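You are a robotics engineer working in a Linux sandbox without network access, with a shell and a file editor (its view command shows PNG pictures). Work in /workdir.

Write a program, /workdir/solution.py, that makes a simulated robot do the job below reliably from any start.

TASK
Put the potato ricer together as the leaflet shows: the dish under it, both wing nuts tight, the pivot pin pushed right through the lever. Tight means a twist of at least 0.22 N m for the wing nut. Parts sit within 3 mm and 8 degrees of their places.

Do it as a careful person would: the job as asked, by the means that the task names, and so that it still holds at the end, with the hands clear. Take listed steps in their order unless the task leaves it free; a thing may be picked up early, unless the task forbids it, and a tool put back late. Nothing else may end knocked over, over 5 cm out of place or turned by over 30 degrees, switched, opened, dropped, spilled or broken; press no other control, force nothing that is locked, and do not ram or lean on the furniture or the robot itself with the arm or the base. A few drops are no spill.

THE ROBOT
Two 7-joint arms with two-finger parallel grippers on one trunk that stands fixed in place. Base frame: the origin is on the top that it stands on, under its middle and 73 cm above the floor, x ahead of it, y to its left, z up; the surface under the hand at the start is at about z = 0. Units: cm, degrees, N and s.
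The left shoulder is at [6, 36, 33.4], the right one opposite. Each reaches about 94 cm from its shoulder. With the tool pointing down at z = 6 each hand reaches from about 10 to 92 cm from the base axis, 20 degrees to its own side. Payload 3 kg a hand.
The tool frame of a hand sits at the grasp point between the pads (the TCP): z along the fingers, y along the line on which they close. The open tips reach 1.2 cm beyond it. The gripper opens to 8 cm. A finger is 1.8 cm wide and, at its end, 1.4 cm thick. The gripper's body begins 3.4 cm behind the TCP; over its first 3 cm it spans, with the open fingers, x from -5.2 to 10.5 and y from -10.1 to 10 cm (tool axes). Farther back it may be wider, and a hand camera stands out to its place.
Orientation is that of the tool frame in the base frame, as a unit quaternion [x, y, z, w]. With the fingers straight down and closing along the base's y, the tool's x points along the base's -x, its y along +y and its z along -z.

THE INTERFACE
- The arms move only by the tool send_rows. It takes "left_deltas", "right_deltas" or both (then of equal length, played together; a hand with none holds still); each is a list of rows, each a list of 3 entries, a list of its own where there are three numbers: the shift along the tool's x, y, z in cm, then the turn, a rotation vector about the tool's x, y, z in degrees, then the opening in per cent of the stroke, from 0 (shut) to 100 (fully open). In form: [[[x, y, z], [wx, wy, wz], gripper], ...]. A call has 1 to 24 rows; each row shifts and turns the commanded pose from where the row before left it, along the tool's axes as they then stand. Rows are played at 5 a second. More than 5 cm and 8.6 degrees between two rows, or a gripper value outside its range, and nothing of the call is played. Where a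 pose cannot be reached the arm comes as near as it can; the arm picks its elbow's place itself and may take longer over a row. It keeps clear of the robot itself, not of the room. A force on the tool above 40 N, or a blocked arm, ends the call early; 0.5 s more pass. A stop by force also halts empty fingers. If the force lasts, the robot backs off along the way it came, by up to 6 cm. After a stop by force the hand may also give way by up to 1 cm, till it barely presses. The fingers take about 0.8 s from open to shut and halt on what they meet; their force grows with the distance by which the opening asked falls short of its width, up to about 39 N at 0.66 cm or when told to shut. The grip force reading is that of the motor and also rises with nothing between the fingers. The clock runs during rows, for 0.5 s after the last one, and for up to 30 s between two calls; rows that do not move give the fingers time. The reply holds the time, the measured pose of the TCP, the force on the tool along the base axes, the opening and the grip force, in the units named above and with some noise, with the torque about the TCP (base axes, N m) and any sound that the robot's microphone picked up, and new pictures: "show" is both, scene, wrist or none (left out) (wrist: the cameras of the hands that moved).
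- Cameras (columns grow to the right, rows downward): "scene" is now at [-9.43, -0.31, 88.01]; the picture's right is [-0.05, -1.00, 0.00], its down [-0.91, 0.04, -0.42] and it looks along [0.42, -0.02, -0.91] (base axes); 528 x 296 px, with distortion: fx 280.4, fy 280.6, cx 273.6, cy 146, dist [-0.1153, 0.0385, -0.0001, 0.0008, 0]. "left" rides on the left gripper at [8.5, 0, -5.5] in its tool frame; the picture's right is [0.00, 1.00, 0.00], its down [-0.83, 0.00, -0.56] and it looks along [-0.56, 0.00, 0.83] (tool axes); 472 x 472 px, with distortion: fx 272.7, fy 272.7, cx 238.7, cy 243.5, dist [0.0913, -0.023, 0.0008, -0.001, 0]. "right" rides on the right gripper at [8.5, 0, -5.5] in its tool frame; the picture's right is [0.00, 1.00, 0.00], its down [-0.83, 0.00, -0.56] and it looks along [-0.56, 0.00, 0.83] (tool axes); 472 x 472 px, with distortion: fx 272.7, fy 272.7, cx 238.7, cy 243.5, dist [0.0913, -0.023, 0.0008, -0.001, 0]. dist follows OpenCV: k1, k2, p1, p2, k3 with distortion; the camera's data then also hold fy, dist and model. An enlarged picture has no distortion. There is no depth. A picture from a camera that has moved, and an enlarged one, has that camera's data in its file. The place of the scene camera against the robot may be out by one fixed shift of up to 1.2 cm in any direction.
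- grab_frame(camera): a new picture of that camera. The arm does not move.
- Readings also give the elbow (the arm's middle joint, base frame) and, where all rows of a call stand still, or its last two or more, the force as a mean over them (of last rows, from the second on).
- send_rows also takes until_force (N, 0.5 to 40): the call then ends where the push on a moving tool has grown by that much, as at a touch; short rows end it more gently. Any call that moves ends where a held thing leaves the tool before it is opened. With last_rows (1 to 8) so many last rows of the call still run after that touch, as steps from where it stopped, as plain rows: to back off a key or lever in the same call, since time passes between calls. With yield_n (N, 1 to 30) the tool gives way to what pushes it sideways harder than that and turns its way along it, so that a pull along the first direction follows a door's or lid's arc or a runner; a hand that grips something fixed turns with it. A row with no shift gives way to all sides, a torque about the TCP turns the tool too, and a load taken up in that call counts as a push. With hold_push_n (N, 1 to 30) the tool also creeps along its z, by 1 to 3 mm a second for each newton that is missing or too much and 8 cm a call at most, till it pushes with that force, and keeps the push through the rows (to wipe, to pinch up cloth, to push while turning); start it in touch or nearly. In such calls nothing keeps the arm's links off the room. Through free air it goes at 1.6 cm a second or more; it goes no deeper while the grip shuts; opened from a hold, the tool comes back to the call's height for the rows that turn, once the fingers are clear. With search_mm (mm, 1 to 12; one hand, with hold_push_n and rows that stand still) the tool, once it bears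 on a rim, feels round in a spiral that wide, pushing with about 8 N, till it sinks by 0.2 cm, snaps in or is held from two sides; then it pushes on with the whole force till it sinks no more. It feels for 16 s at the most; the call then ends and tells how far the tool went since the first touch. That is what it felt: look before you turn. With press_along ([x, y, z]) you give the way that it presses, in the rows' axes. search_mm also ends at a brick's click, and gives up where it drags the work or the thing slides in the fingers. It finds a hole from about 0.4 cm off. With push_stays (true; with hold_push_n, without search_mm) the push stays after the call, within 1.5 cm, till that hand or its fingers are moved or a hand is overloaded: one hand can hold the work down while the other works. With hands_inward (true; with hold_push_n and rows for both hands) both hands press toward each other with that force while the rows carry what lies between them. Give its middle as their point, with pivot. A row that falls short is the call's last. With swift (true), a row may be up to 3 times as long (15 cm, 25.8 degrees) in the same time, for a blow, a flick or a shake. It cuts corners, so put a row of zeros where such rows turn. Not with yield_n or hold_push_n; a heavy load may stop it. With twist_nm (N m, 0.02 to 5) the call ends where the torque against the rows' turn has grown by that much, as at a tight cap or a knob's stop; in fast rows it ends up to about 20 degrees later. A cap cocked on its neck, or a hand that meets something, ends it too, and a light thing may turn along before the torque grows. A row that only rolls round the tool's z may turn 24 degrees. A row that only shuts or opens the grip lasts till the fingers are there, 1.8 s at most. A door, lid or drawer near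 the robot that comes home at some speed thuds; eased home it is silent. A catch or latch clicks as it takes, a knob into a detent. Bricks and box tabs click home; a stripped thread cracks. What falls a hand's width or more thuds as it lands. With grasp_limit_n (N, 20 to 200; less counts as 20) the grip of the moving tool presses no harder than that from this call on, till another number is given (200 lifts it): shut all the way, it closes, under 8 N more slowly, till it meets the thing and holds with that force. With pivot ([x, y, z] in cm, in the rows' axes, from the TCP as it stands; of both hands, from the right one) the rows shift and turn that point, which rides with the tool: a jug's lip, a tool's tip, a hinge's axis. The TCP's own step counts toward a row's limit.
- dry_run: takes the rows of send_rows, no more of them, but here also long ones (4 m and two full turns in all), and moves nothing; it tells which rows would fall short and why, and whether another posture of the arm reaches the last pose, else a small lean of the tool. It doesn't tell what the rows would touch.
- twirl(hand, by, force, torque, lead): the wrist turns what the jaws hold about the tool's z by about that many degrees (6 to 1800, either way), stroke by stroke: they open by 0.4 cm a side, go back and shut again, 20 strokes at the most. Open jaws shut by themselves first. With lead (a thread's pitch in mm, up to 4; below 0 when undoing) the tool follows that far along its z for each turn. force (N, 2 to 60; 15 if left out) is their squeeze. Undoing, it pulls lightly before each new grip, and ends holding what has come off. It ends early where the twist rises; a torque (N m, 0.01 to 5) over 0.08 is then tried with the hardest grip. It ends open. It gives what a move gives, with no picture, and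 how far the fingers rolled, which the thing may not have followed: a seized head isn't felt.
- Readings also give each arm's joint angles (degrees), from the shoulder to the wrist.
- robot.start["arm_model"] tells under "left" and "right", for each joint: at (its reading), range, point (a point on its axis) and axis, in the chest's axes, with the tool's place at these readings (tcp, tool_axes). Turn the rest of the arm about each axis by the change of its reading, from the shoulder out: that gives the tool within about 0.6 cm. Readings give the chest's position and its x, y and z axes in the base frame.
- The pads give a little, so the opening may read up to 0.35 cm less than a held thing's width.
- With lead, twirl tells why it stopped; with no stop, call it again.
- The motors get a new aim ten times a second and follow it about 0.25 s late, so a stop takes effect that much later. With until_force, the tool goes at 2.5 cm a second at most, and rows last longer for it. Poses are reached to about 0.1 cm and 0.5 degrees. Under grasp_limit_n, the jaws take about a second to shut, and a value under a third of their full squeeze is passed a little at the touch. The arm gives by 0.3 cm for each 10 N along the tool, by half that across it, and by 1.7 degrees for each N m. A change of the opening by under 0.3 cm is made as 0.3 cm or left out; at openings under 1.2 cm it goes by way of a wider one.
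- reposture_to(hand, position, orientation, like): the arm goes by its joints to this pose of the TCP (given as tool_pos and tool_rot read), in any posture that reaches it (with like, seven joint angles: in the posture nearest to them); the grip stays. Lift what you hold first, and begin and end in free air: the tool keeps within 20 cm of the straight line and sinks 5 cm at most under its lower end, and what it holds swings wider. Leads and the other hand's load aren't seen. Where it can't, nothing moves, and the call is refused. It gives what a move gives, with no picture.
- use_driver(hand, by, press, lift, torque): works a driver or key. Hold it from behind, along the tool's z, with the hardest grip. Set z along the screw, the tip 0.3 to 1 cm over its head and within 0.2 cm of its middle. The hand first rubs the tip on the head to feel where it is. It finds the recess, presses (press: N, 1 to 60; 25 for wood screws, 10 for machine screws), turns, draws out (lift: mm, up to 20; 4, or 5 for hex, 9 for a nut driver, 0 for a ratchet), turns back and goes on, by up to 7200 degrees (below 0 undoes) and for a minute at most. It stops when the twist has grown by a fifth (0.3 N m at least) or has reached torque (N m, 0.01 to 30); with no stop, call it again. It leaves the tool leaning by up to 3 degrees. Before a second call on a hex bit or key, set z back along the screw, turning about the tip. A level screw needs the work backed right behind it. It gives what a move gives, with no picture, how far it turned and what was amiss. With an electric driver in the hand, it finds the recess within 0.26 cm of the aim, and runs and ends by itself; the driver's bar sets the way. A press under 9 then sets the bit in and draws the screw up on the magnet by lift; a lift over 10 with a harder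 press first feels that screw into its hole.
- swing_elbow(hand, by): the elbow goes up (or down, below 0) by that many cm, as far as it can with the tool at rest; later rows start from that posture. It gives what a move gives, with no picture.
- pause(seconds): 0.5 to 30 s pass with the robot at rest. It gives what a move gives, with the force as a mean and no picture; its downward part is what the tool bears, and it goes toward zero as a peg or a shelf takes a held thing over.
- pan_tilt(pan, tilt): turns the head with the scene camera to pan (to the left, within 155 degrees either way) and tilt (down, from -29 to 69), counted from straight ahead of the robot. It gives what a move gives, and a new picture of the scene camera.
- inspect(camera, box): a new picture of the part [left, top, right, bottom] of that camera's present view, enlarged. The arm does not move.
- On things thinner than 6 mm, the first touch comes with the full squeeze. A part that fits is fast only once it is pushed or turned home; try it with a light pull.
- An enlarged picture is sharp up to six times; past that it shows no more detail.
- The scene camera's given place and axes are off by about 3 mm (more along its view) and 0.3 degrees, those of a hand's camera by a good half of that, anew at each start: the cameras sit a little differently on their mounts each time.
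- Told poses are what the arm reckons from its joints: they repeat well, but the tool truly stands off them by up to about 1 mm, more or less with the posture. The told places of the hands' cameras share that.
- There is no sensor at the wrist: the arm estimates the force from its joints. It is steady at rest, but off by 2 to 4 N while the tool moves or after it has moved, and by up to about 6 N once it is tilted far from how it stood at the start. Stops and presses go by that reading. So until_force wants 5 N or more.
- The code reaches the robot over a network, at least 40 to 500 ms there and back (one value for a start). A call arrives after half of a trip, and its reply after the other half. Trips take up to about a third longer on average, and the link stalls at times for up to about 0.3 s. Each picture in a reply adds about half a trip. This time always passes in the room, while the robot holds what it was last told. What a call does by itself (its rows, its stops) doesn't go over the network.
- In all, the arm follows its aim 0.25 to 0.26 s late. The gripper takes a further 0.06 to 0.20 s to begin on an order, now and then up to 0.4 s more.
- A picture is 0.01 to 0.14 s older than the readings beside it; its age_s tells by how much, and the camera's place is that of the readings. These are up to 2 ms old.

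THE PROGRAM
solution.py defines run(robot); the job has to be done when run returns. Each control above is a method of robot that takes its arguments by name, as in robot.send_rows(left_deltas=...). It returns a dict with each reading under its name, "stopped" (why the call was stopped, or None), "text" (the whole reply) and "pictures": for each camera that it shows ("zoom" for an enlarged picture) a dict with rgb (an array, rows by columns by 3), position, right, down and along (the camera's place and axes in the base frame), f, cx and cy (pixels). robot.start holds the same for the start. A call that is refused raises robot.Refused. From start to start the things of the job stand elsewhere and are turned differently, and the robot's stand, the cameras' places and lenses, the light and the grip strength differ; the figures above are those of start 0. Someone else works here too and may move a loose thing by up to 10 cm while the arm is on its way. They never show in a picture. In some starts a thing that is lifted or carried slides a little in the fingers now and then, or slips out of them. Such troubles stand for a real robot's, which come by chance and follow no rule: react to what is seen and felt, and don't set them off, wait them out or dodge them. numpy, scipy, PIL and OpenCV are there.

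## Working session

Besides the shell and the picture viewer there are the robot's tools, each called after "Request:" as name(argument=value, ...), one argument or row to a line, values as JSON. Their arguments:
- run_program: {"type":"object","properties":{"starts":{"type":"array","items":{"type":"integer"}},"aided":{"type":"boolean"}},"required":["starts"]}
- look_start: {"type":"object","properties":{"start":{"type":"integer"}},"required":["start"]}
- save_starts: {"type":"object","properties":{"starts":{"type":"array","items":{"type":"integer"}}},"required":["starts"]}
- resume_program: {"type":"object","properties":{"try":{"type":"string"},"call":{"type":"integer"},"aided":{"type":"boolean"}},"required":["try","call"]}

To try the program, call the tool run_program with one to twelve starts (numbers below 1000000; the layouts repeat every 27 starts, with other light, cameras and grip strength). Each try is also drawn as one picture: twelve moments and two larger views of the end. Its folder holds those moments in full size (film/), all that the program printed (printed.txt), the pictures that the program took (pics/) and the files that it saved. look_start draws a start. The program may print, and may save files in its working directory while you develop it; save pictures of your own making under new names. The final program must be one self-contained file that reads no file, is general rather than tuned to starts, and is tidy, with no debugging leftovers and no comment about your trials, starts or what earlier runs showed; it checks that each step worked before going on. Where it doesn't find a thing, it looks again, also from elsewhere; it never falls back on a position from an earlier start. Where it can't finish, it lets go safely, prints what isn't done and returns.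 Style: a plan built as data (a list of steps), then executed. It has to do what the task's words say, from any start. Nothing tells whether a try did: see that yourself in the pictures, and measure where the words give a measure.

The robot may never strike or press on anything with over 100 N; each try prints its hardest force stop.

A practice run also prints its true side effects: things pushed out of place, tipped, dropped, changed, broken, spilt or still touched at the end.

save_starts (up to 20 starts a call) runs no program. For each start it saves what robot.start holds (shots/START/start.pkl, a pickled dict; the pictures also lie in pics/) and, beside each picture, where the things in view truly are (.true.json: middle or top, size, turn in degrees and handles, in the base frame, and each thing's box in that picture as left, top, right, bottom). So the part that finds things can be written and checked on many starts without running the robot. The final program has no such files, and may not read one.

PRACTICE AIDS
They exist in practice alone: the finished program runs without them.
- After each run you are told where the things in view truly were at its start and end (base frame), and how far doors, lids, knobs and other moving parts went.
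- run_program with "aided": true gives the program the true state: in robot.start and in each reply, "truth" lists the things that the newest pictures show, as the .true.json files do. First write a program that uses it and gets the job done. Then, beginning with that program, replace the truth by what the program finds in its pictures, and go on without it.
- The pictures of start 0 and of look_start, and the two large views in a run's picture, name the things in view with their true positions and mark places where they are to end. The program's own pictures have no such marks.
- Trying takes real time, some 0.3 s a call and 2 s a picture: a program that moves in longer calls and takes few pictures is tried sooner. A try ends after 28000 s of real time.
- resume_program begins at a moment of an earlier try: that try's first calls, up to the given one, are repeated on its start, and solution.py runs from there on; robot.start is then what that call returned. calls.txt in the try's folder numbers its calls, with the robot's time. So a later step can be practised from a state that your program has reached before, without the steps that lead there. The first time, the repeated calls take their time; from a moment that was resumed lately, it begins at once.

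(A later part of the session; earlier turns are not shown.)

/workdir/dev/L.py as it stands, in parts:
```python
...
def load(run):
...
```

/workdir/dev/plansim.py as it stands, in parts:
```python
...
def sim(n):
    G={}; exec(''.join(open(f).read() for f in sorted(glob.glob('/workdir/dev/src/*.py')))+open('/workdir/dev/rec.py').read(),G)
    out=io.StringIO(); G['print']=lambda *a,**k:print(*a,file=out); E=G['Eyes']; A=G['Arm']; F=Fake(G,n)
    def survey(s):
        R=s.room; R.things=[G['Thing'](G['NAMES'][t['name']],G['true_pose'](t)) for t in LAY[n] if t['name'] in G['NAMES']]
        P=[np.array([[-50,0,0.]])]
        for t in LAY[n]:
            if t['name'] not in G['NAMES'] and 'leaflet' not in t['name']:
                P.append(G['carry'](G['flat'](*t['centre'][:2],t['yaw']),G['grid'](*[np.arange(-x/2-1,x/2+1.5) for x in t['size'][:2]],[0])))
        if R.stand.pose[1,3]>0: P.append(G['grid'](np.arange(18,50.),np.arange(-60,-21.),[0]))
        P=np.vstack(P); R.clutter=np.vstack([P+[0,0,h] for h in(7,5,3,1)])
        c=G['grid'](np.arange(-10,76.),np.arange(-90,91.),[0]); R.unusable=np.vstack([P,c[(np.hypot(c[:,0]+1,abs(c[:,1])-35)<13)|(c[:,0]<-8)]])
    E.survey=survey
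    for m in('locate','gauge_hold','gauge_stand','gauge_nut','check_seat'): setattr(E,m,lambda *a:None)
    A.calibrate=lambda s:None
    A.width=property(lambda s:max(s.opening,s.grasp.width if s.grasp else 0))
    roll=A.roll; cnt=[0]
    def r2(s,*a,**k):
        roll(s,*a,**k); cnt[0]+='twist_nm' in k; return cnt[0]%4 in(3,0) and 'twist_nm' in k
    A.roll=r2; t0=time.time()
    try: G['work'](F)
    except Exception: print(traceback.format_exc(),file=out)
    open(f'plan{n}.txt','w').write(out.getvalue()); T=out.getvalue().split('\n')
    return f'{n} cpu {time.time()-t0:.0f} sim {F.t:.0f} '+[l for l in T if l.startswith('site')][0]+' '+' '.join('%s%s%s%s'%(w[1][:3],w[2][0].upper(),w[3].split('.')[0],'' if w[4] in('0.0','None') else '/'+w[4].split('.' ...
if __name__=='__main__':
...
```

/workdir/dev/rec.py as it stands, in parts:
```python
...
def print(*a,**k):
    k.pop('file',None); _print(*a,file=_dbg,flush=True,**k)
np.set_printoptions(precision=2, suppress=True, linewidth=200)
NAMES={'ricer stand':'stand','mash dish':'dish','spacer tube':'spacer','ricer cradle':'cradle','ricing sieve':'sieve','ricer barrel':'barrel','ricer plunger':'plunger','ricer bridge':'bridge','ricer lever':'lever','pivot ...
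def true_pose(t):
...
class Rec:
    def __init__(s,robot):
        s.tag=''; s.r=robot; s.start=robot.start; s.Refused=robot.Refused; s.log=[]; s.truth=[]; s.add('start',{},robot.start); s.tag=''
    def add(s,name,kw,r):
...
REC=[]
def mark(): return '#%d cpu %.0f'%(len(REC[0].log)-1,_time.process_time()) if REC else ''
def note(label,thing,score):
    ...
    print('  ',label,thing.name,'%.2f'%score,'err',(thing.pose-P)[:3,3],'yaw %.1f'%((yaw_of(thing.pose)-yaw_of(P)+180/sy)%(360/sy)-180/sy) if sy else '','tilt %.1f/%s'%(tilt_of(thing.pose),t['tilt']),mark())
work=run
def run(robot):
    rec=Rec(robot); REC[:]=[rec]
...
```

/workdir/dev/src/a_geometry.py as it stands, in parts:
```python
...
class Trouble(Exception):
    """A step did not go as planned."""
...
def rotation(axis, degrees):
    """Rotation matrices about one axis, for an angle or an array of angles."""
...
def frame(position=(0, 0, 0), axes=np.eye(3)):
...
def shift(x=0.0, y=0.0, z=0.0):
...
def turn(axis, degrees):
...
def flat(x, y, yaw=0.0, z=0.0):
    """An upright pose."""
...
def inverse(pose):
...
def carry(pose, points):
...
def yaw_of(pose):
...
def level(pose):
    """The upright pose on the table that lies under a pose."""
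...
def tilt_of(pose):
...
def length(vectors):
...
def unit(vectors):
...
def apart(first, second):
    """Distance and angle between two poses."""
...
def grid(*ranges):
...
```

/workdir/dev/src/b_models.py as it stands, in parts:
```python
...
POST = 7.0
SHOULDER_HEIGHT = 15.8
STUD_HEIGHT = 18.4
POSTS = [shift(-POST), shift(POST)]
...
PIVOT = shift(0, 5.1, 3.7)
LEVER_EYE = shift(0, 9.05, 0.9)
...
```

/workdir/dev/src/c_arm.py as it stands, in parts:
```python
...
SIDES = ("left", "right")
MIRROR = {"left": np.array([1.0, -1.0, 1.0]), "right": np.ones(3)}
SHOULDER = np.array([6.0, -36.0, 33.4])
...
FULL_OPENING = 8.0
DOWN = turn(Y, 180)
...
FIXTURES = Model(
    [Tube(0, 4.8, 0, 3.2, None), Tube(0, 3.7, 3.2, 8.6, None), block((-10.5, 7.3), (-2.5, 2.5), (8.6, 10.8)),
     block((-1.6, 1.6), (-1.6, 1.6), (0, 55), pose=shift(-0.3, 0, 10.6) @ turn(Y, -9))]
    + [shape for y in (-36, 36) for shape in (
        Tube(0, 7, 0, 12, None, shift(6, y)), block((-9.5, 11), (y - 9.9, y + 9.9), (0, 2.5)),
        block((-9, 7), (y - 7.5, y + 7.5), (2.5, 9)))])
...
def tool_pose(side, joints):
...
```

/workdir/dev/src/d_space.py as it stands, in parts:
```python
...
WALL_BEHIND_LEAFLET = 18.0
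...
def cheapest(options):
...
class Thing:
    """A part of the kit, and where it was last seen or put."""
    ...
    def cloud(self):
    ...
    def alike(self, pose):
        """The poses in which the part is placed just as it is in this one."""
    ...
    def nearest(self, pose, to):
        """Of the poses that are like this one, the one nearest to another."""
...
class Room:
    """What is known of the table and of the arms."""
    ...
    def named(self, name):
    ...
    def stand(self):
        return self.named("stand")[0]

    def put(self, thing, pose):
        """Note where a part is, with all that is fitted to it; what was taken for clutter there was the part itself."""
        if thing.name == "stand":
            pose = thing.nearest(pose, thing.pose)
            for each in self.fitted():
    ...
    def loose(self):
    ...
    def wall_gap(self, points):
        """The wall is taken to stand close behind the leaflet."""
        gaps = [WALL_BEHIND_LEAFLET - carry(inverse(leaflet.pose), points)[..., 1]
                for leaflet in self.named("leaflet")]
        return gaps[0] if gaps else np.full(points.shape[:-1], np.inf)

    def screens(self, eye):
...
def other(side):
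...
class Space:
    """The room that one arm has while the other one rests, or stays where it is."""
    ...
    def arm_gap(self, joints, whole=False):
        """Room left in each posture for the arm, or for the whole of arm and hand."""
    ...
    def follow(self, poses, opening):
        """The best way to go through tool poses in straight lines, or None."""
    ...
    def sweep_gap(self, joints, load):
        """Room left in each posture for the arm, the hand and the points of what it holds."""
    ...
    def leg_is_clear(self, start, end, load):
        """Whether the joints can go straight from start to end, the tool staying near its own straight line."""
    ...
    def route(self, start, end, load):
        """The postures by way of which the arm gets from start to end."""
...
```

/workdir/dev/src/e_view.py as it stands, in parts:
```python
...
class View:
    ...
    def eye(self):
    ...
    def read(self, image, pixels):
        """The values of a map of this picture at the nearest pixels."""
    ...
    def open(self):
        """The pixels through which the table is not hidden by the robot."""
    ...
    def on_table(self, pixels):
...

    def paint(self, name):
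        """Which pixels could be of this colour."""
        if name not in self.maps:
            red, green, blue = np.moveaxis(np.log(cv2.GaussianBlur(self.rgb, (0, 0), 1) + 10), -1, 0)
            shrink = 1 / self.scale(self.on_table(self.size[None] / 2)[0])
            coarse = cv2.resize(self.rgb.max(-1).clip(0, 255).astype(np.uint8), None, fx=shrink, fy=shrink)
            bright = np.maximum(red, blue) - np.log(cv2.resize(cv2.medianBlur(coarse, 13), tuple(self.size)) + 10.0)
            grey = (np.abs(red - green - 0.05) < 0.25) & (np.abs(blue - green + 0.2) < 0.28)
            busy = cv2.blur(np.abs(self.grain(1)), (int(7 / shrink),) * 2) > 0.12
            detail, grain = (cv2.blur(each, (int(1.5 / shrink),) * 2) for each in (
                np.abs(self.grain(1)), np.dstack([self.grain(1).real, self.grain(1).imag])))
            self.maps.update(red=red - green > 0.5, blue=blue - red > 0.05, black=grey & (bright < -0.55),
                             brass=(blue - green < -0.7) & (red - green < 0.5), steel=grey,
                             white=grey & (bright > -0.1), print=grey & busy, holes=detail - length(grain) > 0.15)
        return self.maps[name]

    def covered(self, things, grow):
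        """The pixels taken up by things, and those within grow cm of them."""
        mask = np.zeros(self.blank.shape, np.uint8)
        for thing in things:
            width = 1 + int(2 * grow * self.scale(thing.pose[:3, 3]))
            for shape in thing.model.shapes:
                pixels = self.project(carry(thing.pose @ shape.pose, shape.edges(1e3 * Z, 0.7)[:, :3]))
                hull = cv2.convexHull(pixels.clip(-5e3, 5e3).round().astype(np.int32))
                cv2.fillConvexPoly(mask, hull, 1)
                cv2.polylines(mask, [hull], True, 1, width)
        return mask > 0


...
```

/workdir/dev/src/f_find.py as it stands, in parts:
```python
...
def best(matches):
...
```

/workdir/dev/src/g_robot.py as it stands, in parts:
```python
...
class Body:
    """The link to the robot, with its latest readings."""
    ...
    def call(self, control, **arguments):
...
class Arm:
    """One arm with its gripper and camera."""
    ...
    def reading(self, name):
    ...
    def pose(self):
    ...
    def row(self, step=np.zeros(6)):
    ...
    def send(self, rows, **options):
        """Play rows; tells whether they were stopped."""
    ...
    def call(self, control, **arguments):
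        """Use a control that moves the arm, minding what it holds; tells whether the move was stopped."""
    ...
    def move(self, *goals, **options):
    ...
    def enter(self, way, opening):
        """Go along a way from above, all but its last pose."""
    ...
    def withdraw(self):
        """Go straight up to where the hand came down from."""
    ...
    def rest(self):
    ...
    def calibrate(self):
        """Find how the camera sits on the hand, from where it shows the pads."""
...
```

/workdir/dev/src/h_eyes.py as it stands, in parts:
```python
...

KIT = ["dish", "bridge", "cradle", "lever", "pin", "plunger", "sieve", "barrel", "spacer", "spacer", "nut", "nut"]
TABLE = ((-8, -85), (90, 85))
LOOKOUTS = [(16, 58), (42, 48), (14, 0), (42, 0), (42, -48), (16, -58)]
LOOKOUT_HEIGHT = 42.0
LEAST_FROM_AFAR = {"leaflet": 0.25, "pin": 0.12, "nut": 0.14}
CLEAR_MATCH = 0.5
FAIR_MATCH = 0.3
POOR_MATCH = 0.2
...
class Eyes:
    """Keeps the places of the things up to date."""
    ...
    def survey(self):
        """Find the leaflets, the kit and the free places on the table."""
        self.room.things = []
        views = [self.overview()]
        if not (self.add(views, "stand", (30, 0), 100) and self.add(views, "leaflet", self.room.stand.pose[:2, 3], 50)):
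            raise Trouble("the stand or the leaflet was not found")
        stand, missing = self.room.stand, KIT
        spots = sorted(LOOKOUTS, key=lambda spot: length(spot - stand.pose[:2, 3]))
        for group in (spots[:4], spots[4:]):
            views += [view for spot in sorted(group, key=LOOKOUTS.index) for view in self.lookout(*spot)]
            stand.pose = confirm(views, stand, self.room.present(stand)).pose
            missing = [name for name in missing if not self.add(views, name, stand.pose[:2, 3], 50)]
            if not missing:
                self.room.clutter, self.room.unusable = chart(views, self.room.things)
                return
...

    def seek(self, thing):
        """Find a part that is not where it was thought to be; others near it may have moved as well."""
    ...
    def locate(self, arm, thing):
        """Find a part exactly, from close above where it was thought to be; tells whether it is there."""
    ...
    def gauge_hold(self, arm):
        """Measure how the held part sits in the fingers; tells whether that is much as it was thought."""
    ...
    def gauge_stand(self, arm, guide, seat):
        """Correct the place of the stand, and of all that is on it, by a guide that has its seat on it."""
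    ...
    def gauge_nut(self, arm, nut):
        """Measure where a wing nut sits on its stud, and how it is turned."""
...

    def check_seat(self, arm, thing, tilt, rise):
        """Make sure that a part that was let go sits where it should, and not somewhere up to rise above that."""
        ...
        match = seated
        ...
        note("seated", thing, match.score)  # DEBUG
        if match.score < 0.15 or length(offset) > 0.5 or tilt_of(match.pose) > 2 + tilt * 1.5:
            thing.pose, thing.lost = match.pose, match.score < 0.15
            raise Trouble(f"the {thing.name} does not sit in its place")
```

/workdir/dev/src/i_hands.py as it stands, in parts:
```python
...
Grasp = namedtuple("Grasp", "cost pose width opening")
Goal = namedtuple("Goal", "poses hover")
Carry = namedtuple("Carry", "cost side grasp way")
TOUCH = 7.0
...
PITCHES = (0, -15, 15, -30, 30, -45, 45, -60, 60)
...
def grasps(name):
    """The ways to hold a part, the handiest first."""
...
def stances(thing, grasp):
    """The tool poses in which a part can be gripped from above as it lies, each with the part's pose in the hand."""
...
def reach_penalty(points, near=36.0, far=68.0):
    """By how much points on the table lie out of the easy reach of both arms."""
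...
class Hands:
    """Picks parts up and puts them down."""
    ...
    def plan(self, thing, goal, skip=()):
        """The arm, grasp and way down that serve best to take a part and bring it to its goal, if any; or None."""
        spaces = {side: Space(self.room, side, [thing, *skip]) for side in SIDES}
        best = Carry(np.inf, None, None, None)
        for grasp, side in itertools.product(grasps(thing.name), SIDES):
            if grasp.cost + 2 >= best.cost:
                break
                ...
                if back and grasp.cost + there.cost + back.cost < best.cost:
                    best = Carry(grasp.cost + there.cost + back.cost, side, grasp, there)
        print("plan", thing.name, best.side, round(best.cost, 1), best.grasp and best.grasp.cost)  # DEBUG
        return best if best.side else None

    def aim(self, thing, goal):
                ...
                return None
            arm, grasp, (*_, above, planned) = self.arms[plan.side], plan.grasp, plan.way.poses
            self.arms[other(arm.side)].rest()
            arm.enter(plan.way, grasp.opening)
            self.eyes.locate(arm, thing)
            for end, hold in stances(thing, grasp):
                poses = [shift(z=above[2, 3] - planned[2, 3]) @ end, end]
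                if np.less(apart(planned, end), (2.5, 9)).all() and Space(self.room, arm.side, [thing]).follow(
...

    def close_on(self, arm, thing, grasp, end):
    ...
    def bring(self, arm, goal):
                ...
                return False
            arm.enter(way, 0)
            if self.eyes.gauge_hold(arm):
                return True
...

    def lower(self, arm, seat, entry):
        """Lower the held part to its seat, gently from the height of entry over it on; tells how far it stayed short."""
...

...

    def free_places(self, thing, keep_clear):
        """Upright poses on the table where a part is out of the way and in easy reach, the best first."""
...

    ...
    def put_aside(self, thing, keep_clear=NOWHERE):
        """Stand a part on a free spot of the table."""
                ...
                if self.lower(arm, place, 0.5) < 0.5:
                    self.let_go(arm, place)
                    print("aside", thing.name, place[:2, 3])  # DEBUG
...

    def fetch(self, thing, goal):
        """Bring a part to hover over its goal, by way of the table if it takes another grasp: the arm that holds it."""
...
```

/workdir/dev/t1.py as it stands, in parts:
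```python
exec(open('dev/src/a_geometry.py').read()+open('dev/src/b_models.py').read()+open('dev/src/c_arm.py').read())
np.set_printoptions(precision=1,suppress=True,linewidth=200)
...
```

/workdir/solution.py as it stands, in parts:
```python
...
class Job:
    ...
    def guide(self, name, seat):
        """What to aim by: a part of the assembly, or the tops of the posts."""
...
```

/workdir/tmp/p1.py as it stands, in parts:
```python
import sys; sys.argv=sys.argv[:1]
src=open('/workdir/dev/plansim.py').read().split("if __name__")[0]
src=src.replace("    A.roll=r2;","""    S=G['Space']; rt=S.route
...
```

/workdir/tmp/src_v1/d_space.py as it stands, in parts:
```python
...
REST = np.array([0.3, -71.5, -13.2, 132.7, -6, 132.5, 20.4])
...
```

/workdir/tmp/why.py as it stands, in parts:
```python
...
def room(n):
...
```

View /workdir/tmp/a.png

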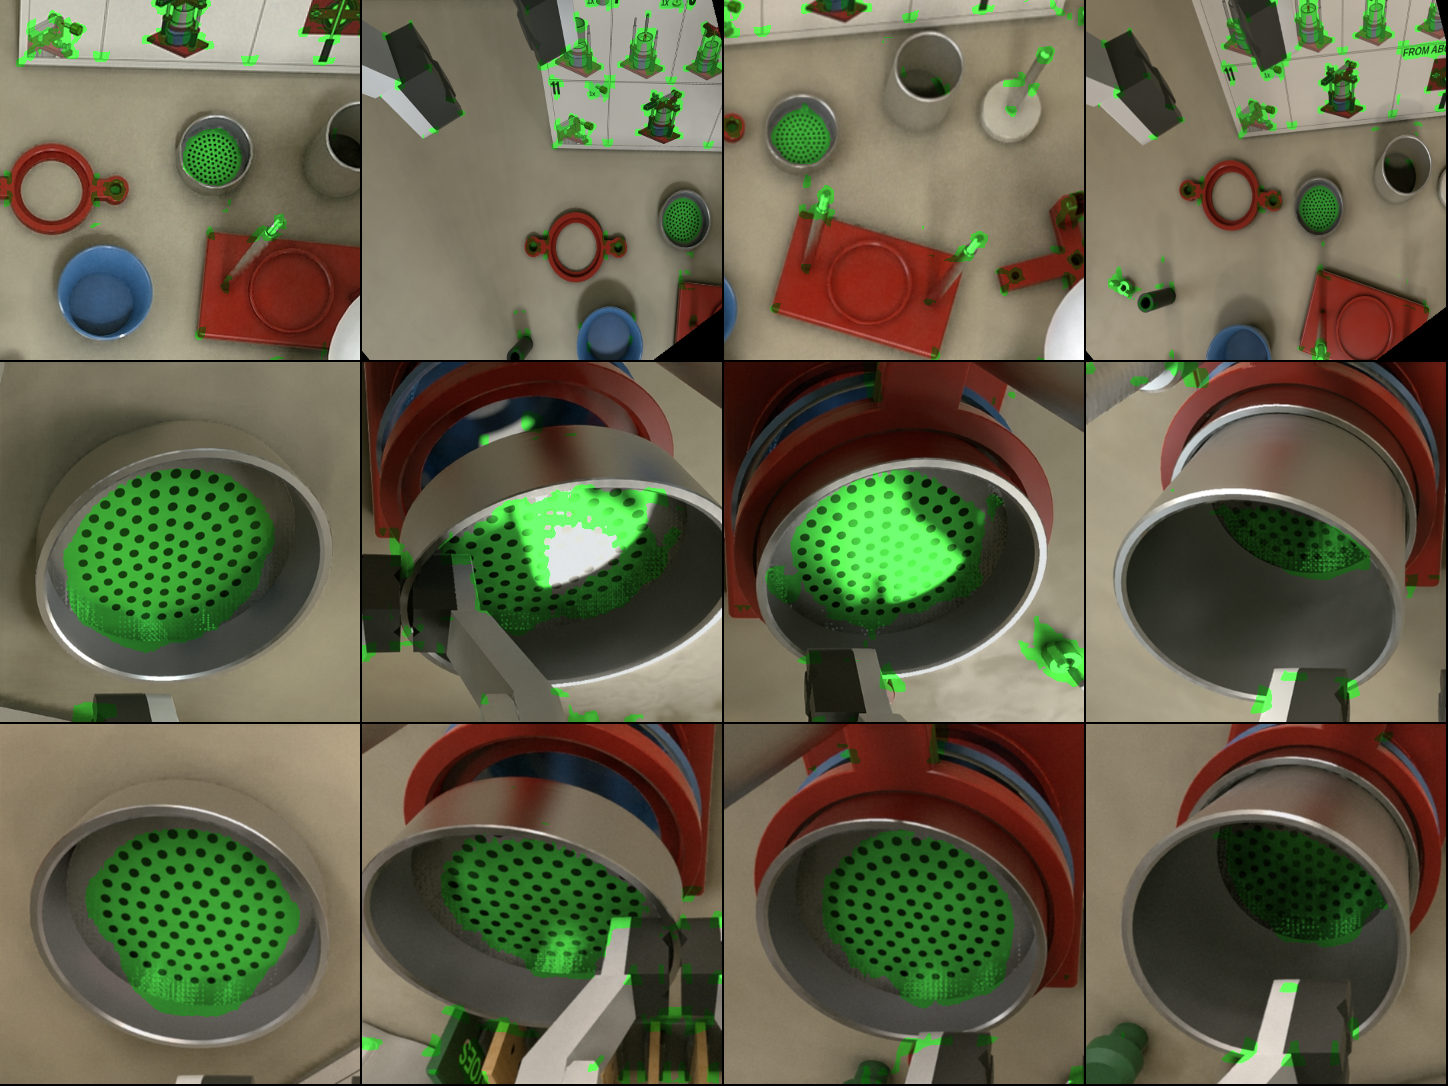

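```bash
cd /workdir && python3 - <<'EOF'
p='dev/src/e_view.py'; s=open(p).read()
a=s.index('    def paint(self, name):'); b=s.index('    def covered(')
s=s[:a]+'''    def paint(self, name):
        """Which pixels could be of this colour or pattern."""
        if name not in self.maps:
            red, green, blue = np.moveaxis(np.log(cv2.GaussianBlur(self.rgb, (0, 0), 1) + 10), -1, 0)
            scale = np.clip(self.scale(self.on_table(self.size[None] / 2)[0]), 3, 100)
            coarse = cv2.resize(self.rgb.max(-1).clip(0, 255).astype(np.uint8), None, fx=1 / scale, fy=1 / scale)
            bright = np.maximum(red, blue) - np.log(cv2.resize(cv2.medianBlur(coarse, 13), tuple(self.size)) + 10.0)
            grey = (np.abs(red - green - 0.05) < 0.25) & (np.abs(blue - green + 0.2) < 0.28)
            grain = self.grain(1)
            busy = cv2.blur(np.abs(grain), (int(7 * scale),) * 2)
            local = cv2.blur(np.dstack([np.abs(grain), grain.real, grain.imag]), (int(1.5 * scale),) * 2)
            self.maps.update(red=red - green > 0.5, blue=blue - red > 0.05, black=grey & (bright < -0.55),
                             brass=(blue - green < -0.7) & (red - green < 0.5), grey=grey, print=grey & (busy > 0.12),
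                             holes=local[..., 0] - length(local[..., 1:]) > 0.15)
        return self.maps[name]

'''+s[b:]
open(p,'w').write(s)
for f in('b_models','f_find'):
    p=f'dev/src/{f}.py'; s=open(p).read(); s=s.replace('"steel"','"grey"').replace('"white"','"grey"'); open(p,'w').write(s)

p='dev/src/h_eyes.py'; s=open(p).read()
s=s.replace('"plunger", "sieve", "barrel",','"sieve", "barrel", "plunger",')
s=s.replace('def check_seat(self, arm, thing, tilt, rise):','def check_seat(self, arm, thing, tilt, rise=0.0, least=POOR_MATCH):')
s=s.replace('''        if match.score < 0.15 or length(offset) > 0.5 or tilt_of(match.pose) > 2 + tilt * 1.5:
            thing.pose, thing.lost = match.pose, match.score < 0.15
''','''        if match.score < least or length(offset) > 0.5 or tilt_of(match.pose) > 2 + tilt * 1.5:
            thing.pose, thing.lost = match.pose, match.score < least
''')
open(p,'w').write(s)

p='dev/src/i_hands.py'; s=open(p).read()
s=s.replace('Carry = namedtuple("Carry", "cost side grasp way")','Carry = namedtuple("Carry", "cost grasp way")')
s=s.replace('''        best = Carry(np.inf, None, None, None)
''','''        plan = Carry(np.inf, None, None)
''').replace('best.cost','plan.cost')
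s=s.replace('''                    best = Carry(grasp.cost + there.cost + back.cost, side, grasp, there)
        print("plan", thing.name, best.side, round(plan.cost, 1), best.grasp and best.grasp.cost)  # DEBUG
        return best if best.side else None
''','''                    plan = Carry(grasp.cost + there.cost + back.cost, grasp, there)
        print("plan", thing.name, plan.way and plan.way.side, round(plan.cost, 1), plan.grasp and plan.grasp.cost)  # DEBUG
        return plan if plan.way else None

    def start_on(self, way, opening):
        """Bring a hand to hover over the end of a way, with the other one out of its way: the arm."""
        self.arms[other(way.side)].rest()
        self.arms[way.side].enter(way, opening)
        return self.arms[way.side]

    def reach(self, paths, opening, skip):
        """Bring a hand to the start of the best of some paths, each a cost and tool poses: the arm and those poses."""
        spaces = [Space(self.room, side, skip) for side in SIDES]
        ways = [(cost, space.follow(poses, opening)) for space in spaces for cost, poses in paths]
        way = cheapest(way._replace(cost=way.cost + cost) for cost, way in ways if way)
        if way is None:
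            raise Trouble(f"no hand reaches the {skip[0].name}")
        arm = self.start_on(way._replace(poses=way.poses[:2]), opening)
        arm.task = way.poses[-1]
        return arm, way.poses
''')
s=s.replace('''            arm, grasp, (*_, above, planned) = self.arms[plan.side], plan.grasp, plan.way.poses
            self.arms[other(arm.side)].rest()
            arm.enter(plan.way, grasp.opening)
            self.eyes.locate(arm, thing)
            for end, hold in stances(thing, grasp):
''','''            grasp, (*_, above, planned) = plan.grasp, plan.way.poses
            arm = self.start_on(plan.way, grasp.opening)
            thing.lost = not self.eyes.locate(arm, thing)
            for end, hold in [] if thing.lost else stances(thing, grasp):
''')
s=s.replace('''            arm.enter(way, 0)
            if self''','''            self.start_on(way, 0)
            if self''')
a=s.index('    def lower('); b=s.index('    def free_places')
s=s[:a]+'''    def insert(self, arm, end, way, feel):
        """Push the held part gently along a way till the tool is at its end, feeling round for the hole where it is
        stopped, if asked to; tells how far it stayed short."""
        def short():
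            return (end - arm.pose)[:3, 3] @ way

        for _ in range(8):
            before = short()
            arm.attempt(frame(-way * before) @ end, frame(way * 0.25) @ end, stride=0.3, until_force=TOUCH)
            print("lower", arm.held.name, round(short(), 2), (arm.pose - end)[:3, 3], arm.reading("wrist_force"), mark())  # DEBUG
            if short() > 0.3 and feel:
                arm.send([arm.row()] * 2, hold_push_n=TOUCH, search_mm=3, press_along=(way @ arm.pose[:3, :3]).tolist())
                print("felt", arm.held.name, round(short(), 2), (arm.pose - end)[:3, 3], arm.reading("wrist_force"), mark())  # DEBUG
                end = frame(way * short()) @ arm.pose
            if short() < 0.3 or short() > before - 0.3 or feel:
                break
        return short()

    def lower(self, arm, seat, entry, feel=False):
        """Lower the held part to its seat, gently from the height of entry over it on; tells how far it stayed short."""
        end = arm.held.nearest(seat, arm.held.pose) @ inverse(arm.hold)
        arm.move(shift(z=entry + 0.5) @ end, stride=1)
        return self.insert(arm, end, -Z, feel)

    def let_go(self, arm, thing, pose):
        arm.held = None
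        self.room.put(thing, thing.nearest(pose, thing.pose))
        arm.grip(arm.grasp.opening)
        arm.move(shift(z=4) @ arm.pose if abs(arm.pose[2, 1]) < 0.5 else arm.pose @ shift(z=-4), stride=1)

'''+s[b:]
s=s.replace("self.let_go(arm, place)","self.let_go(arm, thing, place)")
open(p,'w').write(s)
EOF
cat > dev/src/j_job.py <<'EOF'


# ---------------------------------------------------------------- the steps

Site = namedtuple("Site", "cost post path in_way")
HOVER = 3.5
THREAD_PITCH = 0.125
NUT_SEAT = SHOULDER_HEIGHT + 1
TURNING_HEIGHT = NUT_SEAT + 1.7
TIGHT = 0.45
PIN_SEAT = PIVOT @ shift(1.17, 0, -1)
PINNED_WIDTH = 4.82
TRIES = 8


def trail(pose, post, goal):
    """The poses that the stand goes through when it is drawn by one post, trailing on its far edge."""
    lead, tail, poses = carry(pose, post * X), carry(pose, -np.sign(post) * 9.5 * X), [pose]
    for point in np.linspace(lead, goal, 2 + int(length(goal - lead) / 2))[1:]:
        heading = unit(point - tail)
        tail = point - heading * (POST + 9.5)
        along = heading * np.sign(post)
        poses.append(flat(*(point - heading * POST)[:2], np.degrees(np.arctan2(along[1], along[0]))))
    return poses


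def footprint(path, border=0.0):
    plate = grid(np.linspace(-1, 1, 16) * (9.5 + border), np.linspace(-1, 1, 10) * (5.75 + border), [0])
    return np.vstack([carry(pose, plate) for pose in path])


class Job:
    """The steps of the assembly."""

    def __init__(self, robot):
        self.room = Room()
        self.body = Body(robot, self.room)
        self.arms = {side: Arm(self.body, side) for side in SIDES}
        self.eyes = Eyes(self.body, self.arms)
        self.hands = Hands(self.room, self.arms, self.eyes)

    def get_ready(self):
        """Take the hands up and out of the way, and check their cameras."""
        self.body.call("pan_tilt", pan=0, tilt=HEAD_TILT)
        for side, arm in self.arms.items():
            out = (arm.pose[:3, 3] - SHOULDER * MIRROR[side]) * (1, 1, 0)
            raised = shift(z=40 - arm.pose[2, 3]) @ arm.pose
            arm.attempt(raised, frame(unit(out) * min(0, 45 - length(out))) @ raised)
        for arm in sorted(self.arms.values(), key=lambda each: abs(each.pose[1, 3])):
            arm.rest()
            arm.calibrate()

    def survey(self):
        self.eyes.survey()

    def sites(self):
        """The places to which the stand could be drawn, the best first."""
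        stand, found = self.room.stand, []
        fixed = cKDTree(np.vstack([self.room.clutter, FIXTURES.cloud, self.room.leaflet.cloud()])[:, :2])
        margin = min(3, fixed.query(footprint([stand.pose])[:, :2])[0].min() - 0.3)
        for post, bend, distance in itertools.product((-POST, POST), range(-40, 41, 10), range(0, 40, 2)):
            goal = carry(stand.pose, post * X + np.sign(post) * distance * rotation(Z, bend) @ X)
            path = trail(stand.pose, post, goal) if distance else [stand.pose]
            swept = cKDTree(footprint(path)[:, :2])
            if fixed.query(swept.data)[0].min() > margin:
                in_way = [each for each in self.room.loose()
                          if distance and swept.query(each.cloud()[:, :2])[0].min() < 1.6]
                x = path[-1][0, 3]
                cost = (reach_penalty(carry(path[-1], np.outer((-POST, POST), X))).sum() + 4 * len(in_way)
                        + 1.5 * max(0, 25 - x, x - 31) + abs(bend) / 20 + distance / 20)
                found.append(Site(cost, post, path, in_way))
        return sorted(found, key=lambda site: site.cost)

    def place_stand(self):
        """Draw the stand to where both hands can work on it, clearing its way first."""
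        stand = self.room.stand
        for _ in range(12):
            site, holder = self.sites()[0], self.hands.holder()
            print("site", round(site.cost, 1), site.path[-1][:2, 3], round(yaw_of(site.path[-1])), [each.name for each in site.in_way])  # DEBUG
            in_way = [holder.held] if holder else [each for each in self.room.loose() if each.lost] + site.in_way
            if in_way:
                first = min(in_way, key=lambda each: length(each.pose[:2, 3] - site.path[-1][:2, 3]))
                self.hands.put_aside(first, footprint(site.path, 2))
            elif self.draw_stand(site):
                stand.pose = stand.nearest(stand.pose, self.room.leaflet.pose)
                return
        raise Trouble("the stand could not be brought within reach")

    def draw_stand(self, site):
        """Take the stand by a stud and draw it along; tells whether it has come to its site."""
        stand, expected, paths = self.room.stand, self.room.stand.pose, []
        for flip, pitch in itertools.product((90, 270), PITCHES[:5]):
            grip = shift(site.post, 0, STUD_HEIGHT - 0.8) @ turn(Z, flip) @ DOWN @ turn(Y, pitch)
            poses = [shift(z=7) @ stand.pose] + site.path[::3] + site.path[-1:]
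            paths.append(((pitch / 10) ** 2, [pose @ grip for pose in poses]))
        arm, (_, first, *_) = self.hands.reach(paths, 3.5, [stand])
        grasp = Grasp(0, inverse(stand.pose) @ first, 0.75, 3.5)
        if self.eyes.locate(arm, stand) and apart(expected, stand.pose)[0] < 2:
            if len(site.path) == 1:
                return True
            path = [stand.pose @ inverse(expected) @ pose @ grasp.pose for pose in site.path]
            arm.move(shift(z=7) @ path[0])
            self.hands.close_on(arm, stand, grasp, path[0])
            arm.attempt(*[shift(z=0.8) @ pose for pose in path], path[-1], stride=1)
            stand.pose = level(arm.pose @ inverse(grasp.pose))
            arm.grip(grasp.opening)
            arm.withdraw()
            if self.eyes.locate(arm, stand):
                return apart(site.path[-1], stand.pose)[0] < 4
        self.eyes.seek(stand)
        return False

    def next_part(self, name, seat):
        holder, place = self.hands.holder(), carry(self.room.stand.pose, seat[:3, 3])
        if holder and holder.held.name != name:
            self.hands.put_aside(holder.held)
        elif holder:
            return holder.held
        return min((each for each in self.room.loose() if each.name == name),
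                   key=lambda each: length(each.pose[:3, 3] - place))

    def fit_part(self, name, seat, entry, guide, fall=0.0, slack=0.3, tilt=2.0):
        """Lower a part on to its seat, aiming by a guide. It first meets the others at the height of entry, is let go
        at the height of fall over its seat, and may slide on by itself if it stops within slack of that."""
        stand, thing = self.room.stand, self.next_part(name, seat)
        release = shift(z=fall) @ seat
        depth, least = entry - release[2, 3], POOR_MATCH
        arm = self.hands.fetch(thing, Goal(thing.alike(stand.pose @ release), depth + HOVER))
        try:
            for attempt in itertools.count():
                hover = arm.pose
                self.eyes.gauge_stand(arm, *guide)
                short = self.hands.lower(arm, stand.pose @ release, depth, feel=not fall and slack < 1)
                if self.eyes.gauge_hold(arm) and short < (slack if attempt else 0.3):
                    break
                arm.move(shift(z=hover[2, 3] - arm.pose[2, 3]) @ arm.pose, stride=1)
                if attempt == 2 or not self.eyes.gauge_hold(arm):
                    raise Trouble(f"the {name} does not go down to its seat")
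        except Slip:
            least = CLEAR_MATCH * 0.8
        self.hands.let_go(arm, thing, stand.pose @ seat)
        self.eyes.check_seat(arm, thing, tilt, min(slack + fall, depth), least)
        thing.fitted = True

    def tighten(self, post):
        """Turn the wing nut on a post down until it is tight."""
        nut = min(self.room.named("nut"), key=lambda each: length((each.pose - self.room.stand.pose @ post)[:2, 3]))
        grasp = grasps("nut")[0]._replace(opening=4.8)
        firsts = [flat(*nut.pose[:2, 3], yaw, TURNING_HEIGHT) @ DOWN for yaw in range(0, 360, 20)]
        paths = [(0, [shift(z=7) @ first] + [first @ turn(Z, roll) for roll in range(0, 211, 30)]) for first in firsts]
        arm, (_, first, *_) = self.hands.reach(paths, grasp.opening, [nut])
        arm.move(shift(z=4) @ first)
        self.eyes.gauge_nut(arm, nut)
        first = frame((*nut.pose[:2, 3], TURNING_HEIGHT), first[:3, :3])
        roll = yaw_of(inverse(first) @ nut.pose @ grasp.pose) % 180
        arm.move(*[shift(z=4) @ first @ turn(Z, angle) for angle in (roll / 2, roll)])
        self.hands.close_on(arm, nut, grasp, first @ turn(Z, roll))
        self.wind(arm, first, roll)
        arm.roll(-15, 5)
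        arm.grip(grasp.opening)
        arm.move(shift(z=4) @ arm.pose, stride=1)
        self.eyes.gauge_nut(arm, nut)
        if nut.pose[2, 3] > NUT_SEAT + 0.35:
            raise Trouble("the wing nut is not down on the bridge")

    def wind(self, arm, first, roll):
        """Turn the gripped wing nut half a turn at a time, from a roll beyond the first tool pose, till it is tight."""
        for count in range(24):
            stopped = arm.roll(180 - roll, 22.5, THREAD_PITCH, twist_nm=0.3)
            print("stroke", count, stopped, arm.pose[:3, 3], arm.reading("moment"), arm.reading("wrist_force"), arm.width)  # DEBUG
            roll = 180
            if stopped:
                arm.roll(-15, 5)
                if arm.roll(45, 2.5, twist_nm=TIGHT):
                    print("top up", arm.reading("moment"), arm.width, mark())  # DEBUG
                    return
                roll = (yaw_of(inverse(first) @ arm.pose) + 45) % 360 - 45
            arm.grip(arm.grasp.opening)
            if roll > 160:
                roll -= 180
                if arm.roll(-180, 22.5, twist_nm=0.6):
                    raise Trouble("the fingers caught on something beside the wing nut")
            arm.send([arm.row(np.r_[0, 0, arm.pose[2, 3] - TURNING_HEIGHT, 0, 0, 0])])
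            arm.grip(0)
            if not 0.4 < arm.width < 2.9:
                raise Trouble("the fingers lost the wing nut")
        raise Trouble("the wing nut does not get tight")

    def start_pin(self):
        """Put the pivot pin through the near cheek of the bridge and on into the lever's eye."""
        bridge, pin = self.room.named("bridge")[0], self.next_part("pin", PIN_SEAT)
        arm = self.hands.fetch(pin, Goal([bridge.pose @ PIN_SEAT @ shift(3)], HOVER))
        for _ in range(3):
            hover = arm.pose
            self.eyes.gauge_stand(arm, *BY_BRIDGE)
            end, way = bridge.pose @ PIN_SEAT @ inverse(arm.hold), -bridge.pose[:3, 0]
            start = frame(-2.9 * way) @ end
            arm.move(shift(z=2) @ start, start, stride=1)
            short = self.hands.insert(arm, end, way, True)
            if short < 1.1:
                self.hands.let_go(arm, pin, bridge.pose @ PIN_SEAT @ shift(max(0, short)))
                self.eyes.check_seat(arm, pin, 3)
                pin.fitted = True
                return
            arm.move(frame(way * (short - 2.9)) @ arm.pose, stride=0.5)
            arm.move(hover, stride=1)
            self.eyes.gauge_hold(arm)
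        raise Trouble("the pin does not go into its hole")

    def press_pin(self):
        """Squeeze the pin home between the fingers, one on its head and one behind the far cheek."""
        bridge, pin = self.room.named("bridge")[0], self.room.named("pin")[0]
        middle = 0.96 + (inverse(bridge.pose @ PIN_SEAT) @ pin.pose)[0, 3] / 4
        grips = [(pitch, PIVOT @ shift(middle, 0, 0.2) @ turn(Z, flip) @ DOWN @ turn(Y, pitch))
                 for flip in (90, 270) for pitch in PITCHES[:5]]
        paths = [((pitch / 10) ** 2, [shift(z=rise) @ bridge.pose @ grip for rise in (6, 0)]) for pitch, grip in grips]
        arm, (_, end) = self.hands.reach(paths, FULL_OPENING, [pin])
        grasp = Grasp(0, inverse(bridge.pose) @ end, PINNED_WIDTH, FULL_OPENING)
        self.eyes.gauge_stand(arm, *BY_BRIDGE)
        arm.move(shift(z=6) @ bridge.pose @ grasp.pose)
        self.hands.close_on(arm, pin, grasp, bridge.pose @ grasp.pose)
        self.body.call("pause", seconds=1)
        short = arm.width - PINNED_WIDTH
        print("pressed", arm.width, arm.reading("wrist_force"), mark())  # DEBUG
        self.hands.let_go(arm, pin, bridge.pose @ PIN_SEAT @ shift(max(0, short)))
        if short > 0.15:
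            raise Trouble("the pin is not home")
        self.eyes.check_seat(arm, pin, 3)

    def clear_hands(self):
        for arm in self.arms.values():
            arm.rest()

    def back_off(self):
        """After trouble, take the hands up from the work, and remember where they failed."""
        for arm in self.arms.values():
            if arm.task is not None:
                self.room.mishaps.append((arm.side, arm.task))
            with contextlib.suppress(Trouble):
                if arm.way_out and not arm.held:
                    arm.grip(min(FULL_OPENING, max(arm.opening, arm.width + 2)))
                arm.withdraw()

    def perform(self, step):
        """Do one step, beginning it anew after trouble."""
        for left in range(TRIES - 1, -1, -1):
            for arm in self.arms.values():
                arm.task = None
            try:
                return step.action(self, **step.arguments)
            except Trouble as trouble:
                print(f"While trying to {step.title}: {trouble}.")
                self.back_off()
                if not left:
                    raise

    def give_up(self):
        """Put down what is held, and take the hands away."""
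        with contextlib.suppress(Trouble):
            if self.hands.holder():
                self.hands.put_aside(self.hands.holder().held)
        with contextlib.suppress(Trouble):
            self.clear_hands()


# ---------------------------------------------------------------- the plan

Step = namedtuple("Step", "title action arguments")
SEATS = {name: shift(z=height) for name, height in dict(
    stand=0, posts=0, dish=1.5, cradle=7.05, sieve=7.4, barrel=7.7, plunger=7.7, bridge=SHOULDER_HEIGHT).items()}
SEATS["lever"] = SEATS["bridge"] @ PIVOT @ inverse(LEVER_EYE)
BY_BRIDGE = ("bridge", SEATS["bridge"])


def fitting(title, name, entry, guide, **more):
    return Step(title, Job.fit_part, dict(name=name, seat=SEATS[name], entry=entry, guide=(guide, SEATS[guide]), **more))


def threading(title, name, post, height, **more):
    return Step(title, Job.fit_part,
                dict(name=name, seat=shift(z=height) @ post, entry=STUD_HEIGHT, guide=("post", post), **more))


PLAN = [
    Step("get ready", Job.get_ready, {}),
    Step("find the parts", Job.survey, {}),
    Step("set the stand within reach", Job.place_stand, {}),
    fitting("put the dish in its ring", "dish", 1.8, "stand"),
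    threading("slip on the first spacer", "spacer", POSTS[0], 1.5, fall=9.3, slack=4.0),
    threading("slip on the second spacer", "spacer", POSTS[1], 1.5, fall=9.3, slack=4.0),
    fitting("slide the cradle down the posts", "cradle", STUD_HEIGHT, "posts", slack=7.5),
    fitting("put the sieve in the cradle", "sieve", 8.0, "cradle"),
    fitting("put the barrel in the sieve", "barrel", 9.3, "sieve"),
    fitting("put the plunger in the barrel", "plunger", 13.6, "barrel", slack=4.5),
    fitting("put the bridge on the posts", "bridge", 18.5, "posts", tilt=6.0),
    threading("put on the first wing nut", "nut", POSTS[0], 17.55, tilt=4.0),
    Step("tighten the first wing nut", Job.tighten, dict(post=POSTS[0])),
    threading("put on the second wing nut", "nut", POSTS[1], 17.55, tilt=4.0),
    Step("tighten the second wing nut", Job.tighten, dict(post=POSTS[1])),
    fitting("lay the lever in the bridge", "lever", 20.6, "bridge"),
    Step("put the pivot pin in", Job.start_pin, {}),
    Step("press the pivot pin home", Job.press_pin, {}),
    Step("take the hands away", Job.clear_hands, {}),
]


def run(robot):
    job = Job(robot)
    for index, step in enumerate(PLAN):
        if checkpoint(job, index, step):  # DEBUG
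            continue  # DEBUG
        try:
            job.perform(step)
        except Trouble:
            job.give_up()
            print(f"Not done: {'; '.join(each.title for each in PLAN[index:])}.")
            return
    print("The potato ricer is put together.")
EOF
python3 - <<'EOF'
p='/workdir/dev/src/d_space.py'; s=open(p).read()
s=s.replace('''        return self.named("stand")[0]
''','''        return self.named("stand")[0]

    @property
    def leaflet(self):
        return self.named("leaflet")[0]
''')
s=s.replace('''        gaps = [WALL_BEHIND_LEAFLET - carry(inverse(leaflet.pose), points)[..., 1]
                for leaflet in self.named("leaflet")]
        return gaps[0] if gaps else np.full(points.shape[:-1], np.inf)
''','''        if not self.named("leaflet"):
            return np.full(points.shape[:-1], np.inf)
        return WALL_BEHIND_LEAFLET - carry(inverse(self.leaflet.pose), points)[..., 1]
''')
open(p,'w').write(s)
p='/workdir/dev/src/h_eyes.py'; s=open(p).read()
s=s.replace('tilt=64','tilt=HEAD_TILT').replace('LOOKOUT_HEIGHT = 42.0\n','LOOKOUT_HEIGHT = 42.0\nHEAD_TILT = 64\n').replace("Find the leaflets,","Find the leaflet,")
open(p,'w').write(s)
p='/workdir/dev/rec.py'; s=open(p).read()
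s=s.replace('''work=run
''','''RESUME=None; STOP_AT=99
def checkpoint(job,index,step):
    """saves the state before each step; with RESUME=(run, step) skips to it"""
    if index>=STOP_AT: return True
    if RESUME and index<=RESUME[1]:
        if index<RESUME[1]: return True
        S=pickle.load(open('/workdir/runs/%s/ckpt%d.pkl'%RESUME,'rb')); R=job.room
        R.things=[Thing(n,p) for n,p,_,_ in S['things']]
        for t,(_,_,f,l) in zip(R.things,S['things']): t.fitted,t.lost=f,l
        R.clutter,R.unusable,R.mishaps,job.eyes.mistaken=S['room']; job.body.lenses=S['lenses']
        for h,a in job.arms.items(): a.opening,a.mount,a.way_out=S[h]
        job.body.note({**S['readings'],**{k:v for k,v in job.body.readings.items() if k!='pictures'}})
    print('==',index,step.title,job.body.readings['time'],mark())
    if REC:
        R=job.room; S=dict(things=[(t.name,t.pose,t.fitted,t.lost) for t in R.things],room=(R.clutter,R.unusable,R.mishaps,job.eyes.mistaken),lenses=job.body.lenses,readings={k:v for k,v in job.body.readings.items() if k!='pictures'})
        for h,a in job.arms.items(): S[h]=(a.opening,a.mount,a.way_out)
        pickle.dump(S,open('ckpt%d.pkl'%index,'wb'))
work=run
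''')
s=s.replace("""    k.pop('file',None); _print(*a,file=_dbg,flush=True,**k)
""","""    k.pop('file',None); _print(*a,file=_dbg,flush=True,**k)
    if str(a[0]).startswith(('While','Not done','The potato')): _print(*a)
""")
s=s.replace("s.tag=''; s.r=robot; s.start=robot.start;","s.tag=''; s.r=robot; s.start={**({k:v for k,v in pickle.load(open('/workdir/runs/%s/ckpt%d.pkl'%RESUME,'rb'))['readings'].items()} if RESUME else {}),'pictures':{},**robot.start};")
open(p,'w').write(s)
p='/workdir/dev/plansim.py'; s=open(p).read()
s=s.replace("setattr(E,m,lambda *a:None)","setattr(E,m,lambda *a:True)\n    E.gauge_nut=lambda s,a,n:setattr(n,'pose',G['shift'](z=16.8)@G['level'](n.pose))")
s=s.replace("cnt[0]+='twist_nm' in k; return cnt[0]%4 in(3,0) and 'twist_nm' in k","c=k.get('twist_nm',1)<.5; cnt[0]+=c; return c and cnt[0]%4 in(3,0)")
s=s.replace("('Try','Stop')","('While','Not done')")
open(p,'w').write(s)
EOF
time python3 dev/plansim.py 0 3 4 7
```

```text
0 cpu 38 sim 486 site 12.6 [ 28.4 -17.6] -37 [] disL11 spaR23/8 spaR24/8 craR25 sieL14 barL5 pluL5 briR32/12 nutR51/10 nutR31/18 levR33/24 pinR17/2
3 cpu 71 sim 429 site 15.9 [31.12 -1.66] -108 ['dish', 'cradle', 'sieve'] craR7/2 craR12/2 disL5 disL11 sieL4 sieL7 disL12 spaL11/2 spaR51/2 spaR58/8 spaL59/32 craR13 sieL16 barL9 pluR15/8 briR37/9 nutR10/2 nutR37/8 nutR51/8 nutR66/8 nutR81/8 nutR96/8 nutR111/8 nutR126/8 nutR141/8
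    While trying to slip on the second spacer: no free way for the right arm.
    While trying to slip on the second spacer: no free way for the right arm.
    While trying to put on the second wing nut: no free way for the right arm.
    While trying to put on the second wing nut: no free way for the right arm.
    While trying to put on the second wing nut: no free way for the right arm.
    While trying to put on the second wing nut: no free way for the right arm.
    While trying to put on the second wing nut: no free way for the right arm.
    While trying to put on the second wing nut: no free way for the right arm.
    While trying to put on the second wing nut: no free way for the right arm.
    While trying to put on the second wing nut: no free way for the right arm.
    Not done: put on the second wing nut; tighten the second wing nut; lay the lever in the bridge; put the pivot pin in; press the pivot pin home; take t
4 cpu 38 sim 547 site 19.9 [26.14 13.22] -93 ['bridge', 'pin'] pinR14/2 pinR23/10 briR5 briR10/2 disL27 spaL30/18 spaL13/2 craL34 sieR28 barR6 pluR6 briR10/2 nutR17/2 nutL14/2 levR33 pinR8
7 cpu 55 sim 508 site 8.2 [26.18 -2.19] -99 ['dish'] disR5 disR11 disL10 spaR14/2 spaR15/8 craL49/3 sieL12 barL6 pluL10/2 briL21/2 nutR10 nutR17/2 levR29 pinR22/2
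real	2m6.918s
user	3m22.299s
sys	0m0.137s
```

```bash
cd /workdir && python3 - <<'EOF'
p='/workdir/dev/plansim.py'; s=open(p).read()
s=s.replace("    A.roll=r2;","""    S=G['Space']; route=S.route
    def rt(s,start,end,load):
        try: return route(s,start,end,load)
        except G['Trouble']:
            pickle.dump((s.side,s.points,s.balls,start,end,load,s.room.leaflet.pose),open(f'noway{n}_{F.t:.0f}.pkl','wb')); raise
    S.route=rt
    A.roll=r2;""")
open(p,'w').write(s)
EOF
rm -f tmp/noway*; python3 dev/plansim.py 3 10 | cut -c1-200 | head -20; cat > tmp/nw.py <<'EOF'
exec(open('/workdir/dev/L.py').read())
for f in sorted(glob.glob('/workdir/tmp/noway*.pkl')):
    side,P,B,start,end,load,lp=pickle.load(open(f,'rb')); R=Room(); R.things=[Thing('leaflet',lp)]; S=Space(R,side); S.points,S.tree,S.balls=P,cKDTree(P),B
    print(f[-14:],side,len(load)); 
    for q in(start,end): print('  ',q.round(),tool_pose(side,q)[:3,3],tool_pose(side,q)[:3,2],'gap',S.sweep_gap(q[None],load),S.arm_gap(q[None],True),'to rest',S.leg_is_clear(q,REST,load),S.leg_is_clear(REST,q,load))
    t=time.time()
    try: print('  route',len(S.route(start,end,load)),time.time()-t)
    except Trouble: print('  none',time.time()-t)
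EOF
python3 tmp/nw.py
```

```text
3 cpu 76 sim 429 site 15.9 [31.12 -1.66] -108 ['dish', 'cradle', 'sieve'] craR7/2 craR12/2 disL5 disL11 sieL4 sieL7 disL12 spaL11/2 spaR51/2 spaR58/8 spaL59/32 craR13 sieL16 barL9 pluR15/8 briR37/9 nu
    While trying to slip on the second spacer: no free way for the right arm.
    While trying to slip on the second spacer: no free way for the right arm.
    While trying to put on the second wing nut: no free way for the right arm.
    While trying to put on the second wing nut: no free way for the right arm.
    While trying to put on the second wing nut: no free way for the right arm.
    While trying to put on the second wing nut: no free way for the right arm.
    While trying to put on the second wing nut: no free way for the right arm.
    While trying to put on the second wing nut: no free way for the right arm.
    While trying to put on the second wing nut: no free way for the right arm.
    While trying to put on the second wing nut: no free way for the right arm.
    Not done: put on the second wing nut; tighten the second wing nut; lay the lever in the bridge; put the pivot pin in; press the pivot pin home; take t
10 cpu 43 sim 480 site 5.5 [25.65 -3.69] -101 [] disR18 spaR10/2 spaR22/2 craL11 sieL16 barL7 pluL11/2 briL29/6 nutR31/18 nutR18/8 levR41/24 pinR31/2
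noway3_169.pkl right 0
   [  0. -72. -13. 133.  -6. 132.  20.] [ 11.61 -43.21  53.85] [-0.24  0.15 -0.96] gap [13.85] [13.85] to rest True True
   [ -16.   30.   75.  164. -145.    1.   69.] [ 2.4 -7.7 11. ] [-0.33  0.38 -0.87] gap [-0.54] [-0.54] to rest False False
  none 2.0610625743865967
noway3_426.pkl right 0
   [ -0.  -7.  56. 135.   7.  49.  66.] [33.3   4.99 25.5 ] [ 0.  0. -1.] gap [3.81] [3.81] to rest True True
   [ 46.  43. -64. 148. 131.  24.  93.] [ 40.2 -61.9   7.5] [ 0.36 -0.35 -0.87] gap [3.2] [3.2] to rest False False
  none 1.7996315956115723
```

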